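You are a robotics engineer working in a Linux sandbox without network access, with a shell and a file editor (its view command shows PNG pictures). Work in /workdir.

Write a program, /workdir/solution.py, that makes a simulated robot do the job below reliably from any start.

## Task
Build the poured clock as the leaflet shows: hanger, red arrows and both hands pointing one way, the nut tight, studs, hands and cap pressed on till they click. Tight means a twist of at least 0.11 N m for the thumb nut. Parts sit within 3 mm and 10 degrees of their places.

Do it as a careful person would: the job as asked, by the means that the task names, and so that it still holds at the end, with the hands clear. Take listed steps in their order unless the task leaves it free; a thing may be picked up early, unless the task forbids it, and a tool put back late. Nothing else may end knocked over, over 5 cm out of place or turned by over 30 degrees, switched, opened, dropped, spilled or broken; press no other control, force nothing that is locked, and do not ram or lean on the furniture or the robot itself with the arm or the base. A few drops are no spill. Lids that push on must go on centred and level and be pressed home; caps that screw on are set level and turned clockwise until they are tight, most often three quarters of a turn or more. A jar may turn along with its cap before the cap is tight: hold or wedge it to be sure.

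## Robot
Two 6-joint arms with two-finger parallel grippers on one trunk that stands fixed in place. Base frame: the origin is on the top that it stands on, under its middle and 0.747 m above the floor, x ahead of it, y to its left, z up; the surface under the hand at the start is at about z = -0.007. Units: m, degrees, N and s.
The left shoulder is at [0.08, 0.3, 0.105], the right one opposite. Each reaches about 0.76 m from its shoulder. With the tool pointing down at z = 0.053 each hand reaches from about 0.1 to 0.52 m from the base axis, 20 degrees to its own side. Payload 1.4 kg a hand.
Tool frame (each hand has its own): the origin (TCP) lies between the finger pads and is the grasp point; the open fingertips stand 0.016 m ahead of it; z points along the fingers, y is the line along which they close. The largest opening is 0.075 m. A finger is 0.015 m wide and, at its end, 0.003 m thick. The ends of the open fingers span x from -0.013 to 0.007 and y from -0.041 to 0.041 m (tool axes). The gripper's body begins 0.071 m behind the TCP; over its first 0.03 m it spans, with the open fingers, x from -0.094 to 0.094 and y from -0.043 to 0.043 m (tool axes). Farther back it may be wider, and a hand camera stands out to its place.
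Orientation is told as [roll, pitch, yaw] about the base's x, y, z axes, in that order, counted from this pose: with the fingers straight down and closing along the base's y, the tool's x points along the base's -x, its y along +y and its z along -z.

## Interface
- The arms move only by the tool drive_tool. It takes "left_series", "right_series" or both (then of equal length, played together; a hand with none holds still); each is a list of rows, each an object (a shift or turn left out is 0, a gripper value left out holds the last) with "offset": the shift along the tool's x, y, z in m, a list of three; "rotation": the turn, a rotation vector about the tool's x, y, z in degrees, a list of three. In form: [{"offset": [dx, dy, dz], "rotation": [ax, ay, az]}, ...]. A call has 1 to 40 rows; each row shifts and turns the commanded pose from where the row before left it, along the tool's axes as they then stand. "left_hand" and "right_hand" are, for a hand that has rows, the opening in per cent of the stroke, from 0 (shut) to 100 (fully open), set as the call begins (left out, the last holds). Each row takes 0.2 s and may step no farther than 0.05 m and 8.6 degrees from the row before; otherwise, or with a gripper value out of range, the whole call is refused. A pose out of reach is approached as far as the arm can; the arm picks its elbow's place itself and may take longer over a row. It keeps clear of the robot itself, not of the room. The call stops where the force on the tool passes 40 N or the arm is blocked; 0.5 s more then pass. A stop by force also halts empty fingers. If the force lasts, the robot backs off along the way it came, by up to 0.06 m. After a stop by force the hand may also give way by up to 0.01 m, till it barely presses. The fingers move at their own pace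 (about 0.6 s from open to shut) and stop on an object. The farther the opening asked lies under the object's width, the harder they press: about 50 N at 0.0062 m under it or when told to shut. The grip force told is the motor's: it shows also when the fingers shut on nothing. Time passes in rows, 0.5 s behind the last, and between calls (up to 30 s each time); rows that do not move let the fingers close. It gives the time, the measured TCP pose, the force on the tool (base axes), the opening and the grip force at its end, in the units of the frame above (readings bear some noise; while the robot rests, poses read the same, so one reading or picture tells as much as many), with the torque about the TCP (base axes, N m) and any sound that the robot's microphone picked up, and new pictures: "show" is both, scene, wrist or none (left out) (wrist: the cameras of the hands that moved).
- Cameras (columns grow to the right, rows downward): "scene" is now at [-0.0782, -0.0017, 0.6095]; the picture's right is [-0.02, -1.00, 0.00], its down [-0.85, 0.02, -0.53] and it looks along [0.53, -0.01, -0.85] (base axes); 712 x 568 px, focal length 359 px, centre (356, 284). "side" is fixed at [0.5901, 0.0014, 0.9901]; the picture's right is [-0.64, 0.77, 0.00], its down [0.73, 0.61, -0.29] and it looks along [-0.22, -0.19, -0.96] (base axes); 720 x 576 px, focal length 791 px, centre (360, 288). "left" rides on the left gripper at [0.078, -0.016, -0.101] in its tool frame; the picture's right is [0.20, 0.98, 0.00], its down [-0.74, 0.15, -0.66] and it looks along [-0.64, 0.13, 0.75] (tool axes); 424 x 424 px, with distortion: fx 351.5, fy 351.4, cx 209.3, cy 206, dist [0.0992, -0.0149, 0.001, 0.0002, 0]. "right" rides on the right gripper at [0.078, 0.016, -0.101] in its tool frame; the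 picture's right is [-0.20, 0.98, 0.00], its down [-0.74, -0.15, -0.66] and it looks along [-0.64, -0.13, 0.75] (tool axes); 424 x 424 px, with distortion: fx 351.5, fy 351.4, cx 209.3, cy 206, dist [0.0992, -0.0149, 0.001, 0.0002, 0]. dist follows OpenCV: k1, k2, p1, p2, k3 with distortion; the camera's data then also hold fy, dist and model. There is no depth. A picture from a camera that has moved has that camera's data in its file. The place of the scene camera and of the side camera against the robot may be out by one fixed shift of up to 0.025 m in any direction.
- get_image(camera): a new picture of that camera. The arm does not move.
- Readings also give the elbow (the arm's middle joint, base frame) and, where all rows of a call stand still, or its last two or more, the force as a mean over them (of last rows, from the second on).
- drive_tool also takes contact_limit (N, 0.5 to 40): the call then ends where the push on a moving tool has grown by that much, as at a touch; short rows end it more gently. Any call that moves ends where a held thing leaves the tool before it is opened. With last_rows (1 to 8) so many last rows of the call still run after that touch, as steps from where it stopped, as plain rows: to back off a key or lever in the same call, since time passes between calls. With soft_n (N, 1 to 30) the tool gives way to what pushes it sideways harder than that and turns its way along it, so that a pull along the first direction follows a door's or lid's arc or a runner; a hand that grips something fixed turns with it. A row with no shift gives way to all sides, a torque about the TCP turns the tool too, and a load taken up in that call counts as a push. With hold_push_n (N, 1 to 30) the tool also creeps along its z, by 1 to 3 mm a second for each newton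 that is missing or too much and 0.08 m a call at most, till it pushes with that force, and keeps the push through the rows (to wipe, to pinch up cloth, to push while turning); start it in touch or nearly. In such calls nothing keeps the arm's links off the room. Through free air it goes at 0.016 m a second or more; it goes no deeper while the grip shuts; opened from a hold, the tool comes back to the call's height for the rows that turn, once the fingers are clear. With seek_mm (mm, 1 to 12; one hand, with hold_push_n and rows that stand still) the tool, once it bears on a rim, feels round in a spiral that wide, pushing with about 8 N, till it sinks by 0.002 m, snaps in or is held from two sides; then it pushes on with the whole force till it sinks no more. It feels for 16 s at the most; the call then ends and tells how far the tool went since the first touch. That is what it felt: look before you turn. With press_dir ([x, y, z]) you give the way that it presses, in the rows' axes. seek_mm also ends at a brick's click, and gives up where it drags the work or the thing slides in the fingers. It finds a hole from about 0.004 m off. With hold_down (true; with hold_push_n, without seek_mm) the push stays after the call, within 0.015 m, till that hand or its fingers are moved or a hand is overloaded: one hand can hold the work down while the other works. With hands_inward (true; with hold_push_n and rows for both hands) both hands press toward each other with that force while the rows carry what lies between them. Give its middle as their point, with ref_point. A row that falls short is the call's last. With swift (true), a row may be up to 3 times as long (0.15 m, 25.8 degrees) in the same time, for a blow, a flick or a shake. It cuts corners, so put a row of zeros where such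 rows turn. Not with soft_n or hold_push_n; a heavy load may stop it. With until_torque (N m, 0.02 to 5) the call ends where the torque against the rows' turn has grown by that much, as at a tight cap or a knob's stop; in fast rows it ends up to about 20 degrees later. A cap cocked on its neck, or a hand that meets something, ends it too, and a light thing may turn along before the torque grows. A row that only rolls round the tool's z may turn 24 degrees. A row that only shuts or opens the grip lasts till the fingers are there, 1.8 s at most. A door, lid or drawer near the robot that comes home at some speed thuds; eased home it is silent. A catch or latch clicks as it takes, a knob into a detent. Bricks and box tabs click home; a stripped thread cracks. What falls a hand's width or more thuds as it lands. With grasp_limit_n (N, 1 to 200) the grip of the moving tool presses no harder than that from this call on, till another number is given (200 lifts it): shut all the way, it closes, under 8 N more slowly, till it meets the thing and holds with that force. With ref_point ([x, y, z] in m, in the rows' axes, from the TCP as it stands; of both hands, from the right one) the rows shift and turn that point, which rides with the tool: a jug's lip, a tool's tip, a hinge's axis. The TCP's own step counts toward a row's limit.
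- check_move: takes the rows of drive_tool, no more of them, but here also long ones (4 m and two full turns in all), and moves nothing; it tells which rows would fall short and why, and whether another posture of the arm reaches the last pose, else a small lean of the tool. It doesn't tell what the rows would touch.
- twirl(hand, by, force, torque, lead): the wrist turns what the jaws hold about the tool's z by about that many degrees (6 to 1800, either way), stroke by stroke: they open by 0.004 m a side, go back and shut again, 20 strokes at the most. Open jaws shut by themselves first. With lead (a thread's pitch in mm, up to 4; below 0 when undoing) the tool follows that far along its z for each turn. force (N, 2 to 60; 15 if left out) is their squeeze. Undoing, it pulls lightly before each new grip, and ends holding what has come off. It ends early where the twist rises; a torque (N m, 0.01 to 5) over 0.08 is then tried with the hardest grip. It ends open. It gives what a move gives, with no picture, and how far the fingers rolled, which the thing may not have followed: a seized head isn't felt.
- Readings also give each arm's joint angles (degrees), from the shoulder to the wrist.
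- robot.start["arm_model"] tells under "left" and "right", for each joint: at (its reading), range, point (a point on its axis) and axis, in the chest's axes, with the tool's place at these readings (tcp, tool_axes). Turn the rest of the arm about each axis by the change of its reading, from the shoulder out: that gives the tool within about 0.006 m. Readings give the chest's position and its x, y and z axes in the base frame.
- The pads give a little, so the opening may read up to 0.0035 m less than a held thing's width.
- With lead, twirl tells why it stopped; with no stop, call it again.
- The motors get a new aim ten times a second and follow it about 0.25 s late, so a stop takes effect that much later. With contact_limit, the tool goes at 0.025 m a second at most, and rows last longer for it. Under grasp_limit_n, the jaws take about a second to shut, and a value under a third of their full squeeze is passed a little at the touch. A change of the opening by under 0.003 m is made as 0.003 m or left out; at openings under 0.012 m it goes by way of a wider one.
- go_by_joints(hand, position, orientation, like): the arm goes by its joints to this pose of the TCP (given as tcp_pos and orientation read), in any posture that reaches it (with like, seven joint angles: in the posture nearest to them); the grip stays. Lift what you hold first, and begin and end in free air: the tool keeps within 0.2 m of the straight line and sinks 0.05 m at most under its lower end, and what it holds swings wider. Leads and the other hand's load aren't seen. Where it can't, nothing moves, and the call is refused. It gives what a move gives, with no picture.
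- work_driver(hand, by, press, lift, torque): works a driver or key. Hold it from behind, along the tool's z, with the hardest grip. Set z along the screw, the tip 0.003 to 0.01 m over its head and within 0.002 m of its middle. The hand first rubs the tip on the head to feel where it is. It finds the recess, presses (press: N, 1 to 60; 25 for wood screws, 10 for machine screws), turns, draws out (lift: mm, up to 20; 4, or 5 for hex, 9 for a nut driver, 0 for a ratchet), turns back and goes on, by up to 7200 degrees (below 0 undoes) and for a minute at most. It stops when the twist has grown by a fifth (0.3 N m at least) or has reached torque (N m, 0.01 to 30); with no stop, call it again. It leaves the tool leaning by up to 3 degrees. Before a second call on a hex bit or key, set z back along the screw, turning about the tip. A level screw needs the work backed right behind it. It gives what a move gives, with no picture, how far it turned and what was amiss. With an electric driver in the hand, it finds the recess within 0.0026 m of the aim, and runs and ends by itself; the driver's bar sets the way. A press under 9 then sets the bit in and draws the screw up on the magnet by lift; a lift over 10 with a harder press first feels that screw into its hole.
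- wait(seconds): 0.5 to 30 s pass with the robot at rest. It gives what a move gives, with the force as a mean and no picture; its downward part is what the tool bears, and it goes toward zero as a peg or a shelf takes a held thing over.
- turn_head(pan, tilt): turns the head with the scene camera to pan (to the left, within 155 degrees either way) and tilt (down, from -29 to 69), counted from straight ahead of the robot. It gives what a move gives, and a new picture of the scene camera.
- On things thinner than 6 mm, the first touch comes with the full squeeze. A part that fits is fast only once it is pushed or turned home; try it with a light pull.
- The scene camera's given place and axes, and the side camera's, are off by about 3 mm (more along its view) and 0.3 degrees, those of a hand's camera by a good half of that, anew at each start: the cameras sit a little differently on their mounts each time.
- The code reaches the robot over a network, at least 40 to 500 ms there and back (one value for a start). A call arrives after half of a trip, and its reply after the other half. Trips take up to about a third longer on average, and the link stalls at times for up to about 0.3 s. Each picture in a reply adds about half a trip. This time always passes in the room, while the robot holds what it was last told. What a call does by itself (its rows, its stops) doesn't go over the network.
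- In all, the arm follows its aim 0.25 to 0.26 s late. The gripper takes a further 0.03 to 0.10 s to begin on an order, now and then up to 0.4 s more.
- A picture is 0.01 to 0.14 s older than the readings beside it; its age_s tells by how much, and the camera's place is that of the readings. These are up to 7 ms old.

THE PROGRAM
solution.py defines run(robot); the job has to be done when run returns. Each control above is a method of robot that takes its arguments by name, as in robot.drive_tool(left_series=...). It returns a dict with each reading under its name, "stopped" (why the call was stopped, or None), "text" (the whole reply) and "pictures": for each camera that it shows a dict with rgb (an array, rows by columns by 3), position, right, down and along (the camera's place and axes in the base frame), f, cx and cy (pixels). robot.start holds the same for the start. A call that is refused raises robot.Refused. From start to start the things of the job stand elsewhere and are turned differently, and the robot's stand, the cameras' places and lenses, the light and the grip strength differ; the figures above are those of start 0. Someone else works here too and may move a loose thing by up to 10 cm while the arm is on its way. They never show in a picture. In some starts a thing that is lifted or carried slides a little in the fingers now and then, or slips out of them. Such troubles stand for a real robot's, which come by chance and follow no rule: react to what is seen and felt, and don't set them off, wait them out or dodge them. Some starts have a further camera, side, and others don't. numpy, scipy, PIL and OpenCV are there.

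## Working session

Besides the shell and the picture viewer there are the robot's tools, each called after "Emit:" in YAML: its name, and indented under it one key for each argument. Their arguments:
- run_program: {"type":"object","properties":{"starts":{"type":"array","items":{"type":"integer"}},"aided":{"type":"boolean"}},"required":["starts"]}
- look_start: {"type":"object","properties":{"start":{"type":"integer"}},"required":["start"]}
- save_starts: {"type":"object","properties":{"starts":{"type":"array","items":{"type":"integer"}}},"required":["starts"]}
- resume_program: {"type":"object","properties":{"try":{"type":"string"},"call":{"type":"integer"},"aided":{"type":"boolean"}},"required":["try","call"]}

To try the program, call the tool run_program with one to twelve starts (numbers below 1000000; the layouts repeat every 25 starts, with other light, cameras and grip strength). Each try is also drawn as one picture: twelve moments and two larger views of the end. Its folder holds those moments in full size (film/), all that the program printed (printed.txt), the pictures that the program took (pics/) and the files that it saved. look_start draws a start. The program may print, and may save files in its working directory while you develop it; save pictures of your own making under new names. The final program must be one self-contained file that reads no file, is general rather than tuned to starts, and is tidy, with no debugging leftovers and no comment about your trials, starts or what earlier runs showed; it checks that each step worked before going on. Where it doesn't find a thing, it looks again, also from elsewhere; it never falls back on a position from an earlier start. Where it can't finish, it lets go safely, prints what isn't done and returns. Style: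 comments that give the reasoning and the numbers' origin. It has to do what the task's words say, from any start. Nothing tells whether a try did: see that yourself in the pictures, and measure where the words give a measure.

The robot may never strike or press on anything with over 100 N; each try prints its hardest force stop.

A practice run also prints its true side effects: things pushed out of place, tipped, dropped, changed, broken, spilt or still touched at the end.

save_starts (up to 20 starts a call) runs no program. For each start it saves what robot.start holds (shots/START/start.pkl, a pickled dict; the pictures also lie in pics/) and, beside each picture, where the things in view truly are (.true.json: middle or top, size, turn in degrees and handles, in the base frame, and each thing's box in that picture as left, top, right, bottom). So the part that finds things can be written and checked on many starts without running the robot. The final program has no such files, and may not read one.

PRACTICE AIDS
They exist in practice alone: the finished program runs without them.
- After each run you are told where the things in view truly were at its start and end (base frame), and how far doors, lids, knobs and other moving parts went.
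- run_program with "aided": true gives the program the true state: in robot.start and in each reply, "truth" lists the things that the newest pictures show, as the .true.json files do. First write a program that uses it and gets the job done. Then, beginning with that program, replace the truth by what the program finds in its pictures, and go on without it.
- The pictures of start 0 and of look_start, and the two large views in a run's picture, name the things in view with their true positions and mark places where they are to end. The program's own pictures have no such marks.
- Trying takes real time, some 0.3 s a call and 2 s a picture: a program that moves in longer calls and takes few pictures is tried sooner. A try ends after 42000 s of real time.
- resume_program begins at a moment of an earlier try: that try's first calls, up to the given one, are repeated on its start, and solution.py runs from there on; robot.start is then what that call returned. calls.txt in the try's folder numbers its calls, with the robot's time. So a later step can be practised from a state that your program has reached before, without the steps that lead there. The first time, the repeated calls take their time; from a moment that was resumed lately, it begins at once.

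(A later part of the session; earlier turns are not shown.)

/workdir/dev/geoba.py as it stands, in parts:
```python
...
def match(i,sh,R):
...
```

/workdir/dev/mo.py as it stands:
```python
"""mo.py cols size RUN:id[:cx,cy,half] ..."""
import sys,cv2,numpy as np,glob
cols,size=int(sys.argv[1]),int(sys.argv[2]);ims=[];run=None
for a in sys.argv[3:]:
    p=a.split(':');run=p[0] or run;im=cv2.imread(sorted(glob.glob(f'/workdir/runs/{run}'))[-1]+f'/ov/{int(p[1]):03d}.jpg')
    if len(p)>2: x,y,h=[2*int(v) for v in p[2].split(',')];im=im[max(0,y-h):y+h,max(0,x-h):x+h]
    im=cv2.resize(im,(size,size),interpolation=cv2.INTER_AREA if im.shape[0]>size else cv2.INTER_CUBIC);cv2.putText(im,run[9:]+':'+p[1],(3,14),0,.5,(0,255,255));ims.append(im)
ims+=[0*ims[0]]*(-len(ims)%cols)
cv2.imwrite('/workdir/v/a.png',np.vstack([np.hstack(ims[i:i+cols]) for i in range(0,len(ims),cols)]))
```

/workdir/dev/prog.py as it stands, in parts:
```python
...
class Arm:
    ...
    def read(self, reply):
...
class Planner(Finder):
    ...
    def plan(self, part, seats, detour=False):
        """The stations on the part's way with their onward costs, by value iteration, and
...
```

Emit:
run_program:
  starts: [186,155,179,191,193,194,195,196,197,198,199,160]
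  aided: true

```text
start 186: the program ran to its end; ended at 1302 s after 704 calls; force stops 0; side effects: none; picture: runs/101_start186/film.png
truly, at the start (base frame, m): clock holder middle [0.339, 0.116, 0.012], turned -8.0 degrees; clock movement middle [0.167, 0.135, 0.024], turned 83.0 degrees; steel hanger middle [0.41, -0.124, 0.014], turned -94.0 degrees; rubber washer middle [0.271, -0.113, 0.015], turned 176.0 degrees; poured dial middle [0.301, 0.3, 0.033], turned -152.0 degrees; steel washer middle [0.267, -0.163, 0.014], turned 176.0 degrees; thumb nut middle [0.264, -0.213, 0.018], turned 176.0 degrees; hour stud middle [0.437, -0.314, 0.002], turned -77.0 degrees; hour stud middle [0.207, -0.246, 0.002], turned 128.0 degrees; hour stud middle [0.189, 0.021, 0.002], turned 81.0 degrees; hour stud middle [0.165, -0.023, 0.002], turned -116.0 degrees; hour hand middle [0.423, -0.19, 0.017], turned 86.0 degrees; minute hand middle [0.405, -0.238, 0.017], turned 86.0 degrees; red cap middle [0.216, -0.054, 0.002], turned 72.0 degrees; wooden puck middle [0.301, 0.3, 0.013], turned 168.0 degrees; parts board middle [0.351, -0.179, 0.008], turned -94.0 degrees
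truly, at the end (base frame, m): clock holder middle [0.339, 0.116, 0.012], turned -8.0 degrees; clock movement middle [0.337, 0.104, 0.036], turned -8.0 degrees; steel hanger middle [0.34, 0.128, 0.025], turned -7.0 degrees; rubber washer middle [0.337, 0.104, 0.027], turned -150.0 degrees; poured dial middle [0.337, 0.103, 0.031], turned -8.0 degrees; steel washer middle [0.337, 0.104, 0.034], turned -170.0 degrees; thumb nut middle [0.337, 0.104, 0.039], turned -163.0 degrees; hour stud middle [0.329, 0.044, 0.036], turned -26.0 degrees; hour stud middle [0.396, 0.095, 0.036], turned -169.0 degrees; hour stud middle [0.278, 0.111, 0.036], turned 100.0 degrees; hour stud middle [0.345, 0.163, 0.036], turned -74.0 degrees; hour hand middle [0.34, 0.12, 0.05], turned -9.0 degrees; minute hand middle [0.342, 0.134, 0.056], turned -9.0 degrees; red cap middle [0.337, 0.104, 0.066], turned 94.0 degrees; wooden puck middle [0.301, 0.299, 0.013], turned 168.0 degrees; parts board middle [0.351, -0.179, 0.008], turned -94.0 degrees
The clock is built.

start 155: the program ran to its end; ended at 1206 s after 699 calls; force stops 0; side effects: none; picture: runs/101_start155/film.png
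truly, at the start (base frame, m): clock holder middle [0.343, 0.05, 0.011], turned 71.0 degrees; clock movement middle [0.141, 0.056, 0.023], turned -71.0 degrees; steel hanger middle [0.37, -0.14, 0.013], turned -80.0 degrees; rubber washer middle [0.233, -0.164, 0.014], turned -170.0 degrees; poured dial middle [0.355, 0.321, 0.032], turned -172.0 degrees; steel washer middle [0.242, -0.213, 0.014], turned -170.0 degrees; thumb nut middle [0.251, -0.263, 0.017], turned -170.0 degrees; hour stud middle [0.333, -0.221, 0.009], turned -79.0 degrees; hour stud middle [0.119, 0.138, 0.002], turned 83.0 degrees; hour stud middle [0.114, -0.037, 0.002], turned -140.0 degrees; hour stud middle [0.132, -0.107, 0.002], turned -28.0 degrees; hour hand middle [0.399, -0.201, 0.016], turned 100.0 degrees; minute hand middle [0.394, -0.252, 0.016], turned 100.0 degrees; red cap middle [0.061, -0.057, 0.001], turned 136.0 degrees; wooden puck middle [0.355, 0.321, 0.012], turned 148.0 degrees; parts board middle [0.328, -0.208, 0.007], turned -80.0 degrees
truly, at the end (base frame, m): clock holder middle [0.343, 0.05, 0.011], turned 71.0 degrees; clock movement middle [0.354, 0.046, 0.035], turned 71.0 degrees; steel hanger middle [0.332, 0.055, 0.024], turned 69.0 degrees; rubber washer middle [0.354, 0.046, 0.026], turned -154.0 degrees; poured dial middle [0.354, 0.047, 0.03], turned 71.0 degrees; thumb nut middle [0.354, 0.046, 0.038], turned -132.0 degrees; hour stud middle [0.334, -0.01, 0.035], turned 36.0 degrees; hour stud middle [0.411, 0.027, 0.035], turned 93.0 degrees; hour stud middle [0.297, 0.066, 0.035], turned -100.0 degrees; hour stud middle [0.374, 0.103, 0.035], turned 23.0 degrees; hour hand middle [0.339, 0.051, 0.049], turned 72.0 degrees; minute hand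 middle [0.325, 0.056, 0.055], turned 71.0 degrees; red cap middle [0.354, 0.046, 0.065], turned 108.0 degrees; wooden puck middle [0.354, 0.321, 0.012], turned 147.0 degrees; parts board middle [0.328, -0.208, 0.007], turned -80.0 degrees
The clock is built.

start 179: the program ran to its end; ended at 995 s after 664 calls; force stops 0; side effects: none; picture: runs/101_start179/film.png
truly, at the start (base frame, m): clock holder middle [0.433, 0.012, 0.009], turned 174.0 degrees; clock movement middle [0.156, -0.083, 0.021], turned -154.0 degrees; steel hanger middle [0.386, -0.158, 0.011], turned -89.0 degrees; rubber washer middle [0.247, -0.16, 0.012], turned -179.0 degrees; poured dial middle [0.353, 0.291, 0.03], turned -117.0 degrees; steel washer middle [0.248, -0.21, 0.011], turned -179.0 degrees; thumb nut middle [0.249, -0.26, 0.014], turned -179.0 degrees; hour stud middle [0.471, -0.222, -0.001], turned 35.0 degrees; hour stud middle [0.273, -0.068, -0.001], turned -65.0 degrees; hour stud middle [0.173, -0.196, -0.001], turned -27.0 degrees; hour hand middle [0.405, -0.222, 0.013], turned 91.0 degrees; minute hand middle [0.393, -0.272, 0.013], turned 91.0 degrees; red cap middle [0.104, 0.137, -0.002], turned 164.0 degrees; wooden puck middle [0.353, 0.291, 0.01], turned -157.0 degrees; parts board middle [0.334, -0.219, 0.005], turned -89.0 degrees; leaflet middle [0.656, 0.073, 0.125], turned -97.0 degrees
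truly, at the end (base frame, m): clock holder middle [0.433, 0.012, 0.009], turned 174.0 degrees; clock movement middle [0.434, 0.024, 0.033], turned 174.0 degrees; steel hanger middle [0.432, 0.0, 0.022], turned 174.0 degrees; rubber washer middle [0.434, 0.024, 0.024], turned -153.0 degrees; poured dial middle [0.433, 0.024, 0.028], turned 174.0 degrees; steel washer middle [0.434, 0.023, 0.031], turned -158.0 degrees; thumb nut middle [0.434, 0.024, 0.036], turned -144.0 degrees; hour stud middle [0.44, 0.083, 0.033], turned -151.0 degrees; hour stud middle [0.374, 0.03, 0.033], turned -50.0 degrees; hour stud middle [0.493, 0.017, 0.033], turned -39.0 degrees; hour stud middle [0.427, -0.036, 0.033], turned -142.0 degrees; hour hand middle [0.432, 0.008, 0.046], turned 173.0 degrees; minute hand middle [0.431, -0.006, 0.053], turned 174.0 degrees; red cap middle [0.434, 0.024, 0.062], turned -53.0 degrees; wooden puck middle [0.353, 0.291, 0.01], turned -157.0 degrees; parts board middle [0.334, -0.218, 0.005], turned -89.0 degrees
The clock is built.

start 191: the program ran to its end; ended at 1088 s after 681 calls; force stops 0; side effects: none; picture: runs/101_start191/film.png
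truly, at the start (base frame, m): clock holder middle [0.387, 0.133, 0.008], turned -84.0 degrees; clock movement middle [0.242, 0.081, 0.02], turned 8.0 degrees; steel hanger middle [0.519, -0.119, 0.011], turned -82.0 degrees; rubber washer middle [0.381, -0.138, 0.011], turned -172.0 degrees; poured dial middle [0.344, 0.349, 0.029], turned -140.0 degrees; steel washer middle [0.388, -0.187, 0.011], turned -172.0 degrees; thumb nut middle [0.395, -0.237, 0.014], turned -172.0 degrees; hour stud middle [0.243, -0.006, -0.001], turned -111.0 degrees; hour stud middle [0.164, 0.089, -0.001], turned -64.0 degrees; hour stud middle [0.277, -0.02, -0.001], turned -150.0 degrees; hour hand middle [0.545, -0.181, 0.013], turned 98.0 degrees; minute hand middle [0.538, -0.232, 0.013], turned 98.0 degrees; red cap middle [0.312, -0.003, -0.002], turned 158.0 degrees; wooden puck middle [0.344, 0.349, 0.009], turned -180.0 degrees; parts board middle [0.473, -0.185, 0.004], turned -82.0 degrees; leaflet middle [0.656, 0.161, 0.125], turned -89.0 degrees
truly, at the end (base frame, m): clock holder middle [0.387, 0.133, 0.008], turned -84.0 degrees; clock movement middle [0.375, 0.131, 0.032], turned -84.0 degrees; steel hanger middle [0.399, 0.134, 0.021], turned -83.0 degrees; rubber washer middle [0.375, 0.131, 0.024], turned -156.0 degrees; poured dial middle [0.375, 0.131, 0.028], turned -87.0 degrees; thumb nut middle [0.375, 0.131, 0.036], turned -132.0 degrees; hour stud middle [0.372, 0.191, 0.032], turned 110.0 degrees; hour stud middle [0.315, 0.127, 0.032], turned -87.0 degrees; hour stud middle [0.378, 0.071, 0.032], turned -30.0 degrees; hour stud middle [0.435, 0.134, 0.032], turned -26.0 degrees; hour hand middle [0.391, 0.133, 0.046], turned -83.0 degrees;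 minute hand middle [0.405, 0.135, 0.053], turned -83.0 degrees; red cap middle [0.375, 0.131, 0.062], turned -176.0 degrees; wooden puck middle [0.344, 0.348, 0.009], turned -180.0 degrees; parts board middle [0.473, -0.185, 0.004], turned -82.0 degrees
The clock is built.

start 193: the program ran to its end; ended at 1089 s after 724 calls; force stops 0; side effects: none; picture: runs/101_start193/film.png
truly, at the start (base frame, m): clock holder middle [0.444, 0.102, 0.016], turned 10.0 degrees; clock movement middle [0.164, 0.283, 0.028], turned -80.0 degrees; steel hanger middle [0.451, -0.132, 0.018], turned -106.0 degrees; rubber washer middle [0.318, -0.093, 0.019], turned 164.0 degrees; poured dial middle [0.391, 0.348, 0.037], turned -146.0 degrees; steel washer middle [0.304, -0.141, 0.018], turned 164.0 degrees; thumb nut middle [0.29, -0.189, 0.021], turned 164.0 degrees; hour stud middle [0.188, 0.141, 0.006], turned 160.0 degrees; hour stud middle [0.174, 0.021, 0.006], turned 164.0 degrees; hour stud middle [0.335, 0.043, 0.006], turned 47.0 degrees; hour stud middle [0.281, 0.045, 0.006], turned 83.0 degrees; hour hand middle [0.45, -0.199, 0.02], turned 74.0 degrees; minute hand middle [0.423, -0.243, 0.02], turned 74.0 degrees; red cap middle [0.313, 0.091, 0.005], turned -152.0 degrees; wooden puck middle [0.391, 0.348, 0.017], turned 174.0 degrees; parts board middle [0.383, -0.174, 0.012], turned -106.0 degrees
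truly, at the end (base frame, m): clock holder middle [0.444, 0.102, 0.016], turned 10.0 degrees; clock movement middle [0.446, 0.089, 0.04], turned 10.0 degrees; steel hanger middle [0.443, 0.112, 0.029], turned 6.0 degrees; rubber washer middle [0.446, 0.089, 0.031], turned -175.0 degrees; poured dial middle [0.445, 0.089, 0.035], turned 8.0 degrees; steel washer middle [0.445, 0.089, 0.038], turned -161.0 degrees; thumb nut middle [0.446, 0.089, 0.043], turned -170.0 degrees; hour stud middle [0.505, 0.097, 0.04], turned 178.0 degrees; hour stud middle [0.437, 0.148, 0.04], turned -147.0 degrees; hour stud middle [0.386, 0.081, 0.04], turned 79.0 degrees; hour stud middle [0.453, 0.029, 0.04], turned 100.0 degrees; hour hand middle [0.442, 0.105, 0.053], turned 13.0 degrees; minute hand middle [0.441, 0.119, 0.06], turned 10.0 degrees; red cap middle [0.446, 0.089, 0.069], turned 107.0 degrees; wooden puck middle [0.391, 0.347, 0.017], turned 174.0 degrees; parts board middle [0.383, -0.174, 0.012], turned -106.0 degrees
the left arm stopped: stopped in row 5 (left hand): the held thing left the tool; the commanded pose is now the measured one
the movement has left the fingers
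the left arm stopped: stopped in row 5 (left hand): the held thing left the tool; the commanded pose is now the measured one
the stud has left the fingers
The clock is built.

start 194: the program ran to its end; ended at 1461 s after 883 calls; force stops 0; side effects: none; picture: runs/101_start194/film.png
truly, at the start (base frame, m): clock holder middle [0.317, 0.087, 0.01], turned 91.0 degrees; clock movement middle [0.119, 0.063, 0.022], turned 37.0 degrees; steel hanger middle [0.365, -0.125, 0.012], turned -80.0 degrees; rubber washer middle [0.228, -0.148, 0.013], turned -170.0 degrees; poured dial middle [0.28, 0.299, 0.031], turned -110.0 degrees; steel washer middle [0.236, -0.197, 0.013], turned -170.0 degrees; thumb nut middle [0.245, -0.246, 0.016], turned -170.0 degrees; hour stud middle [0.318, -0.171, 0.009], turned 156.0 degrees; hour stud middle [0.165, -0.02, 0.001], turned 99.0 degrees; hour stud middle [0.173, -0.119, 0.001], turned 9.0 degrees; hour stud middle [0.48, -0.233, 0.001], turned -128.0 degrees; hour hand middle [0.393, -0.186, 0.015], turned 100.0 degrees; minute hand middle [0.388, -0.237, 0.015], turned 100.0 degrees; red cap middle [0.119, 0.356, 0.0], turned 112.0 degrees; wooden puck middle [0.28, 0.299, 0.011], turned -150.0 degrees; parts board middle [0.322, -0.193, 0.006], turned -80.0 degrees
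truly, at the end (base frame, m): clock holder middle [0.317, 0.087, 0.01], turned 91.0 degrees; clock movement middle [0.337, 0.085, 0.04], turned 81.0 degrees; steel hanger middle [0.315, 0.088, 0.028], turned 79.0 degrees; rubber washer middle [0.339, 0.085, 0.031], turned -154.0 degrees; poured dial middle [0.338, 0.084, 0.035], turned 77.0 degrees; steel washer middle [0.338, 0.085, 0.039], turned -153.0 degrees; thumb nut middle [0.337, 0.085, 0.043], turned -136.0 degrees; hour stud middle [0.318, -0.171, 0.009], turned 156.0 degrees; hour stud middle [0.28, 0.098, 0.036], turned 81.0 degrees; hour stud middle [0.173, -0.119, 0.001], turned 9.0 degrees; hour stud middle [0.48, -0.233, 0.001], turned -128.0 degrees; hour hand middle [0.393, -0.186, 0.015], turned 100.0 degrees; minute hand middle [0.388, -0.237, 0.015], turned 100.0 degrees; red cap middle [0.119, 0.356, 0.0], turned 112.0 degrees; wooden puck middle [0.281, 0.299, 0.011], turned -150.0 degrees; parts board middle [0.322, -0.193, 0.006], turned -80.0 degrees
the hanger is not seen where it should be
the hanger is not seen where it should be
the hanger is not seen where it should be
the stud is not seen where it should be
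the stud is not seen where it was set down
the holder is nowhere to be seen
the holder is nowhere to be seen
Stopping: the stud could not be put in its place.
Not done: stud, stud, stud, hour hand, minute hand, cap

start 195: the program ran to its end; ended at 1293 s after 822 calls; force stops 0; side effects: none; picture: runs/101_start195/film.png
truly, at the start (base frame, m): clock holder middle [0.496, -0.216, 0.016], turned -40.0 degrees; clock movement middle [0.148, -0.194, 0.028], turned 162.0 degrees; steel hanger middle [0.615, -0.357, 0.019], turned -44.0 degrees; rubber washer middle [0.518, -0.457, 0.019], turned -134.0 degrees; poured dial middle [0.3, -0.035, 0.037], turned -72.0 degrees; steel washer middle [0.554, -0.492, 0.019], turned -134.0 degrees; thumb nut middle [0.59, -0.527, 0.022], turned -134.0 degrees; hour stud middle [0.66, -0.251, 0.007], turned -15.0 degrees; hour stud middle [0.361, -0.185, 0.007], turned -158.0 degrees; hour stud middle [0.731, -0.499, 0.007], turned -61.0 degrees; hour stud middle [0.647, -0.299, 0.007], turned 136.0 degrees; hour hand middle [0.674, -0.39, 0.021], turned 136.0 degrees; minute hand middle [0.7, -0.435, 0.021], turned 136.0 degrees; red cap middle [0.293, -0.258, 0.006], turned 109.0 degrees; leaflet middle [0.578, 0.024, 0.133], turned -43.0 degrees
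truly, at the end (base frame, m): clock holder middle [0.496, -0.216, 0.016], turned -40.0 degrees; clock movement middle [0.488, -0.227, 0.04], turned -40.0 degrees; steel hanger middle [0.505, -0.209, 0.029], turned -43.0 degrees; rubber washer middle [0.488, -0.226, 0.032], turned -106.0 degrees; poured dial middle [0.488, -0.226, 0.035], turned -41.0 degrees; steel washer middle [0.488, -0.227, 0.039], turned -106.0 degrees; thumb nut middle [0.488, -0.227, 0.044], turned -118.0 degrees; hour stud middle [0.448, -0.272, 0.04], turned -55.0 degrees; hour stud middle [0.442, -0.187, 0.04], turned -168.0 degrees; hour stud middle [0.527, -0.181, 0.04], turned 154.0 degrees; hour stud middle [0.533, -0.266, 0.04], turned 115.0 degrees; hour hand middle [0.498, -0.214, 0.054], turned -41.0 degrees; minute hand middle [0.507, -0.203, 0.061], turned -39.0 degrees; red cap middle [0.488, -0.227, 0.07], turned -11.0 degrees
the fingers did not close on the stud
the right arm stopped: stopped in row 2 (right hand): the held thing left the tool; the commanded pose is now the measured one
the stud has left the fingers
The clock is built.

start 196: the program ran to its end; ended at 1133 s after 673 calls; force stops 0; side effects: none; picture: runs/101_start196/film.png
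truly, at the start (base frame, m): clock holder middle [0.257, 0.145, 0.012], turned 117.0 degrees; clock movement middle [0.182, -0.139, 0.024], turned 59.0 degrees; steel hanger middle [0.42, -0.109, 0.014], turned -90.0 degrees; rubber washer middle [0.281, -0.11, 0.015], turned -180.0 degrees; poured dial middle [0.361, 0.333, 0.033], turned -172.0 degrees; steel washer middle [0.281, -0.16, 0.015], turned -180.0 degrees; thumb nut middle [0.281, -0.21, 0.018], turned -180.0 degrees; hour stud middle [0.236, -0.202, 0.003], turned 93.0 degrees; hour stud middle [0.498, -0.173, 0.003], turned -31.0 degrees; hour stud middle [0.373, -0.27, 0.003], turned 60.0 degrees; hour stud middle [0.409, 0.029, 0.003], turned -52.0 degrees; hour hand middle [0.438, -0.174, 0.017], turned 90.0 degrees; minute hand middle [0.424, -0.224, 0.017], turned 90.0 degrees; red cap middle [0.298, 0.007, 0.002], turned 162.0 degrees; parts board middle [0.366, -0.17, 0.008], turned -90.0 degrees; leaflet middle [0.629, 0.007, 0.128], turned -89.0 degrees
truly, at the end (base frame, m): clock holder middle [0.257, 0.145, 0.012], turned 117.0 degrees; clock movement middle [0.269, 0.15, 0.036], turned 117.0 degrees; steel hanger middle [0.248, 0.139, 0.025], turned 118.0 degrees; rubber washer middle [0.269, 0.15, 0.027], turned -157.0 degrees; poured dial middle [0.269, 0.15, 0.031], turned 115.0 degrees; steel washer middle [0.269, 0.15, 0.035], turned -139.0 degrees; thumb nut middle [0.269, 0.15, 0.039], turned -144.0 degrees; hour stud middle [0.293, 0.095, 0.036], turned 128.0 degrees; hour stud middle [0.214, 0.125, 0.036], turned 24.0 degrees; hour stud middle [0.244, 0.204, 0.036], turned -145.0 degrees; hour stud middle [0.323, 0.175, 0.036], turned -47.0 degrees; hour hand middle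 [0.254, 0.143, 0.05], turned 116.0 degrees; minute hand middle [0.242, 0.137, 0.056], turned 117.0 degrees; red cap middle [0.269, 0.15, 0.066], turned -162.0 degrees; wooden puck middle [0.361, 0.332, 0.013], turned 148.0 degrees; parts board middle [0.366, -0.17, 0.008], turned -90.0 degrees
The clock is built.

start 197: the program ran to its end; ended at 1167 s after 636 calls; force stops 0; side effects: none; picture: runs/101_start197/film.png
truly, at the start (base frame, m): clock holder middle [0.422, -0.221, 0.009], turned -53.0 degrees; clock movement middle [0.252, -0.262, 0.021], turned 32.0 degrees; steel hanger middle [0.454, -0.423, 0.011], turned -28.0 degrees; rubber washer middle [0.389, -0.546, 0.012], turned -118.0 degrees; poured dial middle [0.209, -0.079, 0.03], turned -71.0 degrees; steel washer middle [0.434, -0.57, 0.011], turned -118.0 degrees; thumb nut middle [0.478, -0.593, 0.015], turned -118.0 degrees; hour stud middle [0.322, -0.347, -0.001], turned 0.0 degrees; hour stud middle [0.571, -0.541, -0.001], turned 49.0 degrees; hour stud middle [0.638, -0.579, -0.001], turned 174.0 degrees; hour stud middle [0.36, -0.484, -0.001], turned -15.0 degrees; hour hand middle [0.52, -0.438, 0.014], turned 152.0 degrees; minute hand middle [0.558, -0.474, 0.014], turned 152.0 degrees; red cap middle [0.249, -0.145, -0.001], turned -142.0 degrees; parts board middle [0.482, -0.499, 0.005], turned -28.0 degrees
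truly, at the end (base frame, m): clock holder middle [0.422, -0.221, 0.009], turned -53.0 degrees; clock movement middle [0.412, -0.229, 0.033], turned -52.0 degrees; steel hanger middle [0.432, -0.216, 0.022], turned -54.0 degrees; rubber washer middle [0.412, -0.23, 0.024], turned -75.0 degrees; poured dial middle [0.411, -0.229, 0.028], turned -51.0 degrees; steel washer middle [0.412, -0.23, 0.031], turned -73.0 degrees; thumb nut middle [0.412, -0.229, 0.036], turned -78.0 degrees; hour stud middle [0.364, -0.266, 0.033], turned 20.0 degrees; hour stud middle [0.458, -0.192, 0.033], turned 78.0 degrees; hour stud middle [0.448, -0.276, 0.033], turned -169.0 degrees; hour stud middle [0.374, -0.182, 0.033], turned -70.0 degrees; hour hand middle [0.425, -0.219, 0.047], turned -53.0 degrees; minute hand middle [0.436, -0.211, 0.053], turned -53.0 degrees; red cap middle [0.412, -0.229, 0.063], turned -174.0 degrees
The clock is built.

start 198: the program ran to its end; ended at 1077 s after 776 calls; force stops 0; side effects: none; picture: runs/101_start198/film.png
truly, at the start (base frame, m): clock holder middle [0.204, 0.092, 0.007], turned 126.0 degrees; clock movement middle [0.215, -0.202, 0.02], turned -38.0 degrees; steel hanger middle [0.391, -0.296, 0.01], turned -92.0 degrees; rubber washer middle [0.252, -0.292, 0.011], turned 178.0 degrees; poured dial middle [0.408, 0.194, 0.029], turned -153.0 degrees; steel washer middle [0.251, -0.342, 0.01], turned 178.0 degrees; thumb nut middle [0.249, -0.392, 0.013], turned 178.0 degrees; hour stud middle [0.168, -0.283, -0.002], turned 148.0 degrees; hour stud middle [0.462, -0.376, -0.002], turned 91.0 degrees; hour stud middle [0.182, -0.407, -0.002], turned 6.0 degrees; hour stud middle [0.345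, -0.486, -0.002], turned 125.0 degrees; hour hand middle [0.407, -0.362, 0.012], turned 88.0 degrees; minute hand middle [0.391, -0.411, 0.012], turned 88.0 degrees; red cap middle [0.302, -0.209, -0.003], turned 98.0 degrees; wooden puck middle [0.408, 0.194, 0.009], turned 167.0 degrees; parts board middle [0.335, -0.354, 0.004], turned -92.0 degrees
truly, at the end (base frame, m): clock holder middle [0.204, 0.092, 0.007], turned 126.0 degrees; clock movement middle [0.214, 0.099, 0.032], turned 126.0 degrees; steel hanger middle [0.193, 0.086, 0.021], turned 123.0 degrees; rubber washer middle [0.213, 0.099, 0.023], turned -110.0 degrees; poured dial middle [0.213, 0.099, 0.027], turned 123.0 degrees; steel washer middle [0.213, 0.099, 0.03], turned -98.0 degrees; thumb nut middle [0.214, 0.099, 0.035], turned -140.0 degrees; hour stud middle [0.264, 0.132, 0.031], turned 141.0 degrees; hour stud middle [0.18, 0.15, 0.031], turned 175.0 degrees; hour stud middle [0.163, 0.067, 0.031], turned 149.0 degrees; hour stud middle [0.246, 0.049, 0.031], turned 98.0 degrees; hour hand middle [0.201, 0.09, 0.045], turned 127.0 degrees; minute hand middle [0.19, 0.081, 0.052], turned 127.0 degrees; red cap middle [0.214, 0.099, 0.061], turned 45.0 degrees; parts board middle [0.335, -0.354, 0.004], turned -92.0 degrees; wooden puck middle [0.409, 0.193, 0.009], turned 167.0 degrees
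The clock is built.

start 199: the program ran to its end; ended at 942 s after 617 calls; force stops 0; side effects: none; picture: runs/101_start199/film.png
truly, at the start (base frame, m): clock holder middle [0.33, 0.068, 0.01], turned -89.0 degrees; clock movement middle [0.178, 0.04, 0.022], turned -99.0 degrees; steel hanger middle [0.302, -0.122, 0.012], turned -97.0 degrees; rubber washer middle [0.164, -0.105, 0.013], turned 173.0 degrees; poured dial middle [0.354, 0.282, 0.031], turned -139.0 degrees; steel washer middle [0.158, -0.155, 0.013], turned 173.0 degrees; thumb nut middle [0.152, -0.205, 0.016], turned 173.0 degrees; hour stud middle [0.463, 0.079, 0.001], turned -76.0 degrees; hour stud middle [0.474, -0.12, 0.001], turned -106.0 degrees; hour stud middle [0.445, -0.015, 0.001], turned -25.0 degrees; hour stud middle [0.089, 0.036, 0.001], turned -79.0 degrees; hour hand middle [0.312, -0.188, 0.015], turned 83.0 degrees; minute hand middle [0.292, -0.236, 0.015], turned 83.0 degrees; red cap middle [0.209, 0.26, 0.0], turned -178.0 degrees; wooden puck middle [0.354, 0.282, 0.011], turned -179.0 degrees; parts board middle [0.241, -0.175, 0.006], turned -97.0 degrees
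truly, at the end (base frame, m): clock holder middle [0.33, 0.068, 0.01], turned -89.0 degrees; clock movement middle [0.317, 0.068, 0.034], turned -89.0 degrees; steel hanger middle [0.34, 0.068, 0.023], turned -90.0 degrees; rubber washer middle [0.317, 0.068, 0.025], turned -155.0 degrees; poured dial middle [0.317, 0.067, 0.029], turned -90.0 degrees; steel washer middle [0.316, 0.068, 0.033], turned -157.0 degrees; thumb nut middle [0.317, 0.068, 0.037], turned -43.0 degrees; hour stud middle [0.257, 0.067, 0.034], turned -64.0 degrees; hour stud middle [0.377, 0.067, 0.034], turned -75.0 degrees; hour stud middle [0.317, 0.007, 0.034], turned -14.0 degrees; hour stud middle [0.317, 0.127, 0.034], turned -29.0 degrees; hour hand middle [0.333, 0.068, 0.048], turned -88.0 degrees; minute hand middle [0.347, 0.068, 0.054], turned -89.0 degrees; red cap middle [0.317, 0.068, 0.064], turned 124.0 degrees; wooden puck middle [0.354, 0.281, 0.011], turned -179.0 degrees; parts board middle [0.241, -0.175, 0.006], turned -97.0 degrees
The clock is built.

start 160: the program ran to its end; ended at 934 s after 625 calls; force stops 0; side effects: none; picture: runs/101_start160/film.png
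truly, at the start (base frame, m): clock holder middle [0.389, 0.05, 0.013], turned 110.0 degrees; clock movement middle [0.268, 0.36, 0.025], turned -34.0 degrees; steel hanger middle [0.426, -0.151, 0.015], turned -92.0 degrees; rubber washer middle [0.287, -0.145, 0.016], turned 178.0 degrees; poured dial middle [0.429, 0.308, 0.034], turned -166.0 degrees; steel washer middle [0.285, -0.195, 0.015], turned 178.0 degrees; thumb nut middle [0.283, -0.245, 0.018], turned 178.0 degrees; hour stud middle [0.232, 0.001, 0.003], turned 13.0 degrees; hour stud middle [0.197, -0.217, 0.003], turned 71.0 degrees; hour stud middle [0.171, -0.117, 0.003], turned -118.0 degrees; hour stud middle [0.53, -0.179, 0.003], turned -22.0 degrees; hour hand middle [0.441, -0.217, 0.018], turned 88.0 degrees; minute hand middle [0.425, -0.266, 0.018], turned 88.0 degrees; red cap middle [0.593, -0.173, 0.002], turned 143.0 degrees; parts board middle [0.37, -0.209, 0.009], turned -92.0 degrees; leaflet middle [0.643, 0.11, 0.129], turned -93.0 degrees
truly, at the end (base frame, m): clock holder middle [0.389, 0.05, 0.013], turned 110.0 degrees; clock movement middle [0.401, 0.054, 0.037], turned 110.0 degrees; steel hanger middle [0.379, 0.044, 0.026], turned 112.0 degrees; rubber washer middle [0.401, 0.053, 0.028], turned -171.0 degrees; poured dial middle [0.4, 0.053, 0.032], turned 111.0 degrees; steel washer middle [0.4, 0.053, 0.035], turned -152.0 degrees; thumb nut middle [0.401, 0.054, 0.04], turned -160.0 degrees; hour stud middle [0.378, 0.109, 0.037], turned 46.0 degrees; hour stud middle [0.422, -0.003, 0.037], turned -7.0 degrees; hour stud middle [0.344, 0.031, 0.037], turned -86.0 degrees; hour stud middle [0.456, 0.075, 0.037], turned 10.0 degrees; hour hand middle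 [0.385, 0.048, 0.05], turned 110.0 degrees; minute hand middle [0.372, 0.043, 0.057], turned 111.0 degrees; red cap middle [0.401, 0.054, 0.066], turned -166.0 degrees; wooden puck middle [0.429, 0.308, 0.014], turned 154.0 degrees
The clock is built.
```

```bash
cd /workdir; for s in 186 155 179 191 196 197 198 199 160; do rm -rf runs/101_start$s/{ov,ck,pics}; done; grep -n "TROUBLE\|^==\|^plan" runs/101_start194/log.txt | cut -c1-100; awk '/== held stud/{f=1} f' runs/101_start194/log.txt | cut -c1-200 | head -60
```

```text
111:== surveyed call 130 real 191s cpu 28s
112:plan movement left lean 20 way 18 tip 0 cost 1.1 pick 0.3 1 stations
126:== held movement call 144 real 206s cpu 30s
146:== put movement call 158 real 229s cpu 33s
147:plan hanger left lean 8 way 0 tip 0 cost 3.2 pick 0.3 1 stations
151:TROUBLE the hanger is not seen where it should be
152:== trouble call 160 real 235s cpu 34s
162:plan hanger left lean 8 way 0 tip 0 cost 6.2 pick 0.3 1 stations
165:TROUBLE the hanger is not seen where it should be
166:== trouble call 171 real 256s cpu 37s
176:plan hanger left lean 8 way 0 tip 0 cost 9.2 pick 0.3 1 stations
179:TROUBLE the hanger is not seen where it should be
180:== trouble call 182 real 276s cpu 40s
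190:plan hanger left lean 12 way 0 tip 0 cost 12.0 pick 0.3 1 stations
206:== held hanger call 202 real 308s cpu 45s
231:== put hanger call 220 real 349s cpu 47s
232:plan rubber washer left lean 16 way 1 tip 0 cost 1.6 pick 0.3 1 stations
251:== held rubber washer call 238 real 366s cpu 50s
276:== put rubber washer call 256 real 401s cpu 53s
278:plan dial right lean 90 way 24 tip 2 cost 17.1 pick 2.0 2 stations
297:== held dial call 273 real 422s cpu 56s
320:== put dial call 296 real 453s cpu 59s
321:plan dial right lean 90 way 30 tip 2 cost 6.7 pick 2.1 1 stations
338:== held dial call 309 real 469s cpu 61s
364:== put dial call 334 real 510s cpu 65s
368:plan steel washer right lean 20 way 10 tip 0 cost 1.6 pick 0.3 1 stations
381:== held steel washer call 348 real 523s cpu 67s
403:== put steel washer call 364 real 557s cpu 69s
404:plan thumb nut right lean 20 way 8 tip 0 cost 1.6 pick 0.3 1 stations
417:== held thumb nut call 378 real 569s cpu 71s
442:== put thumb nut call 396 real 594s cpu 73s
608:plan stud left lean 4 way 29 tip 0 cost 0.6 pick 0.3 4 stations
611:TROUBLE the stud is not seen where it should be
612:== trouble call 511 real 1104s cpu 80s
624:plan stud left lean 135 way 7 tip 0 cost 14.2 pick 1.1 22 stations
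640:== held stud call 543 real 1136s cpu 87s
660:== put stud call 563 real 1158s cpu 90s
664:plan stud left lean 51 way 18 tip 0 cost 5.5 pick 1.0 4 stations
680:== held stud call 582 real 1174s cpu 92s
710:TROUBLE the stud is not seen where it was set down
711:== trouble call 616 real 1249s cpu 96s
818:TROUBLE the holder is nowhere to be seen
819:== trouble call 758 real 1425s cpu 126s
907:TROUBLE the holder is nowhere to be seen
908:== trouble call 875 real 1566s cpu 154s
== held stud call 543 real 1136s cpu 87s
  c545 l 28r at [263.7 424.4  35.5] lag [-1.2 -0.2 -2.5] F [-0. -0.  1.] op 10.5   
   p175:  stud(37 0.81 0.8 m0.9) stud(35 0.86 0.8 m0.6)
  c547 l 3r at [262.5 424.7  21.3] lag [-0.6 -0.2 -0.2] F [1. 0. 1.] op 10.5   
   p176:  stud(39 0.77 0.8 m0.7) stud(35 0.89 0.8 m0.6)*
   miss [0.88 0.31 2.1 ]
  c549 l 2r at [262.4 425.1  15.7] lag [0.9 0.7 0.5] F [0. 2. 0.] op 10.5   
  c550 l 2r at [261.3 424.9  12.5] lag [ 0.8 -0.2 -1.1] F [-0. -2.  2.] op 10.5   
  c551 l 2r at [261.3 424.9  12.3] lag [ 0.7 -0.2 -3.9] F [ 0. -1.  2.] op 10.5   
  c552 l 2r at [261.3 424.9  12.2] lag [ 0.7 -0.1 -6.8] F [ 1. -1.  4.] op 10.5   
   touch -3.2
  c553 l 2r at [261.  424.7  13.1] lag [-1.5 -0.3 -0.8] F [-0.  1.  1.] op 10.5   
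  c554 l 3r at [260.9 424.5  12.8] lag [ 0.2  0.3 -1.7] F [-0.  0.  0.] op 24.7 {'left_hand': 33.333333333333336}  
  c557 l 6r at [262.3 424.4  44.5] lag [-0.4  0.4  2.2] F [-0. -0. -1.] op 24.7   
  c559 l 8r at [264.8 422.4  50.5] lag [-1.   0.5 -0.1] F [0. 1. 0.] op 74.5 {'left_hand': 100.0}  
   p177:  stud!(38 0.61 1.0 m0.4) stud!(50 0.46 0.8 m1.3) stud!(45 0.38 0.8 m0.6) stud(44 0.68 0.9 m1.2)=2.00 stud!(41 0.53 0.7 m1.0) stud!(44 0.45 0.7 m0.9) stud!(47 0.53 0.8 m0.9) stud!(44 0.45 0.6 
  c562 l 12r at [230.5 431.4  41.5] lag [ 0.4 -0.   0.2] F [1. 1. 0.] op 74.5 {'left_hand': 100.0}  
   p178:  puck!(31 0.65 0.9 m1.4) stud!(41 0.32 0.8 m1.8) stud!(37 0.41 1.0 m1.1) stud!(41 0.46 0.9 m0.7) stud!(39 0.43 0.8 m1.0) stud!(45 0.38 0.9 m1.3) stud!(41 0.46 1.0 m0.9) stud!(41 0.46 1.0 m0.9
   TRUE stud [260. 423.   0.] z [-9.  9.] yaw -27.0 tilt 92 | est [258.1 421.5  -0. ] yaw -118.7 tilt 90.1
   TRUE stud [260. 423.   0.] z [-9.  9.] yaw -27.0 tilt 92 | est [258.1 421.5  -0. ] yaw -118.7 tilt 90.1
== put stud call 563 real 1158s cpu 90s
  c565 l 9r at [273.1 416.4  31.5] lag [-1.6  0.3  0.9] F [-1. -0. -0.] op 74.5 {'left_hand': 100.0}  
   p179:  stud!(41 0.20 0.8 m1.3) stud!(49 0.29 0.6 m1.4) stud!(48 0.46 0.6 m1.1) stud!(49 0.61 0.6 m2.5) stud!(44 0.45 0.6 m1.6) stud!(46 0.43 0.7 m1.2) stud!(47 0.40 0.7 m1.3) stud!(47 0.34 0.6 m2.0
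   TRUE stud [260. 423.   0.] z [-9.  9.] yaw -27.0 tilt 92 | est [256.7 421.1  -0. ] yaw -117.8 tilt 90.1
plan stud left lean 51 way 18 tip 0 cost 5.5 pick 1.0 4 stations
  c570 l 19r at [250.2 408.3  43.1] lag [ 0.4  0.8 -1.3] F [ 1. -0.  0.] op 31.1 {'left_hand': 41.333333333333336}  
   p180:  stud(40 0.85 0.9 m0.5)
  c572 l 3r at [248.6 410.1  20.1] lag [ 1.4 -0.8 -0.4] F [ 1. -1.  2.] op 23.1 {'left_hand': 30.666666666666668}  
   p181:  stud(37 0.97 0.9 m0.4)
  c574 l 2r at [249.6 410.3  10.7] lag [ 1.  -1.4 -0.4] F [ 2. -1.  2.] op 23.1   
   p182:  stud(38 0.89 1.0 m0.5)
   miss [ 0.71 -0.91  1.27]
  c576 l 2r at [250.2 410.2  11.2] lag [ 1.2 -1.5  1.3] F [ 0. -1. -0.] op 23.1   
   p183:  stud(39 0.82 1.0 m0.6)
   miss [ 0.51 -0.96  0.8 ]
  c578 l 3r at [250.5 410.3  12. ] lag [ 1.  -0.9  0.7] F [-0.  0. -0.] op 10.4 {'grasp_limit_n': 200, 'left_hand': 0.0}  
  c581 l 5r at [251.7 411.   37.6] lag [0.4 0.  3.3] F [-0. -1. -0.] op 10.4   
   p184:  stud!(21 0.62 1.0 m1.2)
   in hand [ 0.06  0.    0.79  0.   -0.12 -0.08]
   TRUE stud [260. 424.  26.] z [17. 35.] yaw -27.0 tilt 92 | est [257.7 422.   25.6] yaw -117.6 tilt 90.4
== held stud call 582 real 1174s cpu 92s
  c585 l 34r at [262.   81.7  70.8] lag [-0.8 -1.2 -1. ] F [-0.  0.  1.] op 10.4   
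   p185:  dial(233 0.96 0.9 m1.3) thum(85 0.80 0.9 m1.1) thum(85 0.84 0.9 m0.5) hold(82 0.82 0.7 m2.2) move(39 0.85 0.5 m0.2) stud!(18 0.67 0.7 m1.2)
  c587 l 3r at [260.7  81.1  56.4] lag [ 0.1 -0.6 -1.5] F [ 0. -1.  0.] op 10.4   
   p186:  dial(175 0.93 1.0 m1.2) thum(91 0.82 0.9 m0.6) hold(79 0.86 0.9 m1.4) move(42 0.90 0.5 m0.4) stud(19 0.79 0.6 m1.3)
   miss [ 0.74 -0.68  0.23]
  c589 l 5r at [262.2  81.3  48.1] lag [-0.6  0.4 -2.4] F [ 1. -0.  2.] op 10.4   
   p187:  dial(159 0.92 0.9 m0.3) thum(93 0.81 0.9 m0.8) thum(93 0.81 0.9 m0.3) hold(79 0.80 0.9 m1.7) move(42 0.93 0.5 m0.7) stud(18 0.83 0.6 m0.6)
   off [-0.09  0.25  1.61]
  c591 l 3r at [261.9  81.   48.2] lag [-0.7  0.3 -5.8] F [ 0. -0.  2.] op 10.4   
   p188:  dial(159 0.92 0.9 m1.0) thum(94 0.82 0.9 m0.6) thum(94 0.82 0.9 m0.3) hold(81 0.78 0.9 m1.5) move(44 0.89 0.5 m0.4) stud(18 0.89 0.6 m0.4)
   off [0.16 0.13 1.56]
  c593 l 5r at [263.4  80.3  48.2] lag [ 4.2 -3.9 -0.7] F [-3. -1.  1.] op 10.4   
  c594 l 5r at [262.7  79.7  46. ] lag [ -2.3  -6.9 -20.7] F [-4.  2.  7.] op 10.4   
  c595 l 5r at [262.   79.9  44.9] lag [-10.  -10.9 -40.8] F [-6.  0. 13.] op 10.4   
  c596 l 5r at [250.6  74.7  26.4] lag [ -7.4 -10.8 -42.8] F [-1.  1.  0.] op 0.0  stopped in row 5 (left hand): the held thing left the tool; the commanded pose is now the measured one {'heard': 'sna
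   press 14 True 185
  c597 l 8r at [259.4  81.   47.1] lag [2.3 1.4 0.9] F [-1.  0.  2.] op 0.0   
  c598 l 3r at [261.5  78.7  47.8] lag [-0.3  1.7 -1.1] F [-1. -0.  2.] op 25.0 {'left_hand': 33.333333333333336}  
  c601 l 7r at [262.6  76.   81.8] lag [-0.6  1.7  5. ] F [-0. -1. -0.] op 25.0   
```

```bash
cd /workdir; sed -n '147,150p;608,610p;701,709p' runs/101_start194/log.txt | cut -c1-260; cd dev; ./E <<'X'
import glob,re
from collections import Counter
n=Counter()
for f in sorted(glob.glob('/workdir/runs/*/log.txt')):
    L=open(f).read().split('\n');plan=None
    for i,l in enumerate(L):
        if l.startswith('plan ') and 'lean' in l: plan=re.match(r'plan (.*) (left|right) lean (\d+)',l).groups()
        if l.startswith('   press ') and plan:
            lost='left the tool' in L[i-1];lean=int(plan[2]);k=(plan[0],0 if lean<30 else 30 if lean<42 else 42 if lean<50 else 50)
            n[k]+=1
            if lost or 'False' in l: print(f.split('/')[-2],plan,l,'LOST' if lost else '')
print(sorted(n.items()))
X
./E mo.py 4 330 101_start194:183:212,175,60 :184:212,175,60 :188:212,175,60 :189
```

```text
plan hanger left lean 8 way 0 tip 0 cost 3.2 pick 0.3 1 stations
  route crowding 0.4 rows 15.1
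  c159 l 18r at [ 345.6 -128.4   53.6] lag [-1.4 -2.5 -1.2] F [-0.  0.  0.] op 41.0 {'left_hand': 54.666666666666664}  
   p48:  boar(237 0.90 0.8 m1.2) hang!(154 0.55 0.6 m1.5) hang(156 0.60 0.6 m2.0) hour(94 0.97 0.9 m1.2) rubb(65 0.97 1.0 m0.6)
plan stud left lean 4 way 29 tip 0 cost 0.6 pick 0.3 4 stations
  c510 l 25r at [165.4 -23.8  47.3] lag [ 1.4 -3.   0. ] F [-0.  0.  0.] op 30.3 {'left_hand': 41.333333333333336}  
   p165:  boar(91 0.96 0.9 m0.9) stud!(37 0.00 0.0 m0.0) stud!(39 0.00 0.0 m0.0) hold(31 0.81 0.7 m1.8) hold(31 0.81 0.7 m0.3)
  c604 l 21r at [263.3  94.2  86.4] lag [-0.8  3.2 -0.5] F [ 0. -1.  0.] op 74.6 {'left_hand': 100.0}  
   p190:  dial!(342 0.32 0.5 m1.9) dial!(337 0.44 0.9 m3.0) hold(118 0.88 0.9 m1.0) thum!(71 0.31 0.4 m0.8) thum!(71 0.27 0.4 m0.8) boar(46 0.98 0.7 m1.0) stud!(39 0.33 -0.0 m1.2) stud!(26 0.32 -0.1 m1.2) move!(32 0.41 0.5 m0.8) move!(32 0.34 0.5 m1.0)
  c607 l 4r at [255.8  99.   82.5] lag [-0.3  1.8  3.6] F [ 3. -2.  2.] op 74.6 {'left_hand': 100.0}  
   p191:  dial!(345 0.32 0.5 m1.4) dial!(331 0.44 1.0 m2.9) hold(122 0.77 0.9 m1.0) hold!(142 0.23 0.4 m4.2) thum!(66 0.30 0.5 m3.0) thum!(66 0.29 0.6 m3.0) boar(61 0.98 0.8 m0.5) stud!(40 0.35 -0.1 m1.0) stud!(43 0.40 -0.1 m0.9) move!(34 0.50 0.5 m1.9) move!(
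  c610 l 6r at [269.4  91.7  86.7] lag [-0.9 -0.5  2.6] F [-0.  1. -1.] op 74.6 {'left_hand': 100.0}  
   p192:  dial!(296 0.40 0.6 m2.8) dial!(304 0.53 1.0 m3.6) boar(145 0.95 0.8 m0.7) hold(97 0.84 0.9 m0.7) thum!(54 0.24 -0.1 m1.2) thum!(59 0.34 0.1 m2.8) minu(46 0.93 0.8 m0.2) hour(49 0.94 0.5 m0.6) stud!(24 0.12 -0.0 m3.1) stud!(24 0.24 -0.0 m5.0)
  c613 l 12r at [271.7 301.  383.7] lag [-5.  -2.4  7.3] F [ 0. -3.  1.] op 74.6   
  c615 r 18r at [264.2  80.8  96. ] lag [-0.9 -0.1 -8.3] F [-2. -2. -1.] op 75.0 {'right_hand': 100.0}  
   p193:  dial!(338 0.25 0.7 m4.4) dial!(314 0.53 0.9 m2.8) hold(88 0.76 0.9 m1.5) hold!(87 0.60 0.9 m0.5) thum!(68 0.35 0.4 m2.0) thum!(68 0.38 0.4 m1.7) stud!(38 0.50 0.1 m4.6) stud!(39 0.46 0.1 m3.9) move!(27 0.30 0.5 m0.9) stud!(36 0.44 0.1 m3.0)
089_start137 ('stud', 'left', '45')    press 25 False 159 
091_start140 ('stud', 'right', '51')    press 25 False 179 
094_start168 ('stud', 'left', '51')    press 20 True 177 LOST
096_start164 ('stud', 'left', '48')    press 20 False 185 
097_start190 ('stud', 'right', '60')    press 20 False 200 
099_start219 ('stud', 'left', '60')    press 20 False 186 
100_start219 ('cap', 'left', '70')    press 20 False 210 
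101_start194 ('stud', 'left', '51')    press 14 True 185 LOST
[(('cap', 0), 79), (('cap', 30), 6), (('cap', 50), 1), (('hour hand', 0), 67), (('hour hand', 30), 13), (('hour hand', 42), 5), (('hour hand', 50), 1), (('minute hand', 0), 71), (('minute hand', 30), 9), (('minute hand', 42), 5), (('stud', 0), 291), (('stud', 30), 18), (('stud', 42), 31), (('stud', 50), 27)]
```

View /workdir/v/a.png

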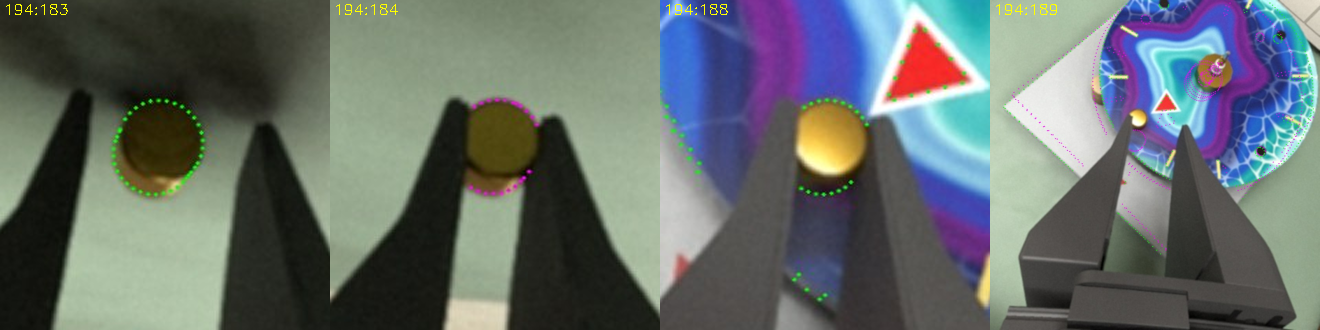

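```bash
cd /workdir/dev; ./E <<'X'
import glob,re,numpy as np
from collections import defaultdict,Counter
n=defaultdict(list)
for f in sorted(glob.glob('/workdir/runs/*/log.txt')):
    L=open(f).read().split('\n');plan=None
    for i,l in enumerate(L):
        if l.startswith('plan ') and 'lean' in l: plan=re.match(r'plan (.*) (left|right) lean (\d+)',l).groups();fell=False
        if l.startswith('== held'):
            m=re.search(r'tilt (\S+)$',L[i-1]);fell=bool(m) and float(m[1])>40
        if l.startswith('   press ') and plan and plan[0] in('stud','cap'):
            k=i-1
            while ' 5r at' in L[k]:k-=1
            ops=[float(re.search(r'op (\S+)',x)[1]) for x in L[k+1:i]]
            if not ops: continue
            lost='left the tool' in L[i-1];lean=int(plan[2])
            n[(fell,lean>41)].append((ops[0],ops[-1],float(l.split()[1])))
            if lost or 'False' in l: print(f.split('/')[-2],plan,fell,ops,'LOST' if lost else '')
for k,v in n.items(): v=np.array(v);print(k,len(v),np.percentile(v[:,0],[0,5,25,50,75,100]),np.percentile(v[:,1]-v[:,0],[0,5,25,50]),Counter(v[:,2].astype(int).tolist()))
X
./E mo.py 3 420 101_start194:48 :51 :57
```

```text
089_start137 ('stud', 'left', '45') True [10.7, 10.7, 10.7, 10.7, 10.7] 
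091_start140 ('stud', 'right', '51') True [10.5, 10.5, 10.5, 10.5, 10.5] 
094_start168 ('stud', 'left', '51') True [10.5, 10.5, 10.5, 10.5, 0.0] LOST
096_start164 ('stud', 'left', '48') True [10.6, 10.6, 10.6, 10.5] 
097_start190 ('stud', 'right', '60') True [10.5, 10.5, 10.5, 10.5] 
099_start219 ('stud', 'left', '60') True [10.4, 10.4, 10.4, 10.4] 
100_start219 ('cap', 'left', '70') True [11.2, 11.2, 11.2, 11.2] 
101_start194 ('stud', 'left', '51') True [10.4, 10.4, 10.4, 0.0] LOST
(False, False) 389 [10.1 10.3 10.4 10.6 10.8 11.6] [-0.3  0.   0.   0. ] Counter({20: 221, 25: 97, 14: 69, 32: 1, 29: 1})
(True, True) 43 [10.2  10.31 10.5  10.5  10.6  11.2 ] [-10.5   -0.09   0.     0.  ] Counter({20: 30, 14: 10, 25: 3})
(False, True) 15 [10.3 10.3 10.3 10.5 10.6 10.6] [0. 0. 0. 0.] Counter({20: 7, 14: 5, 25: 3})
```

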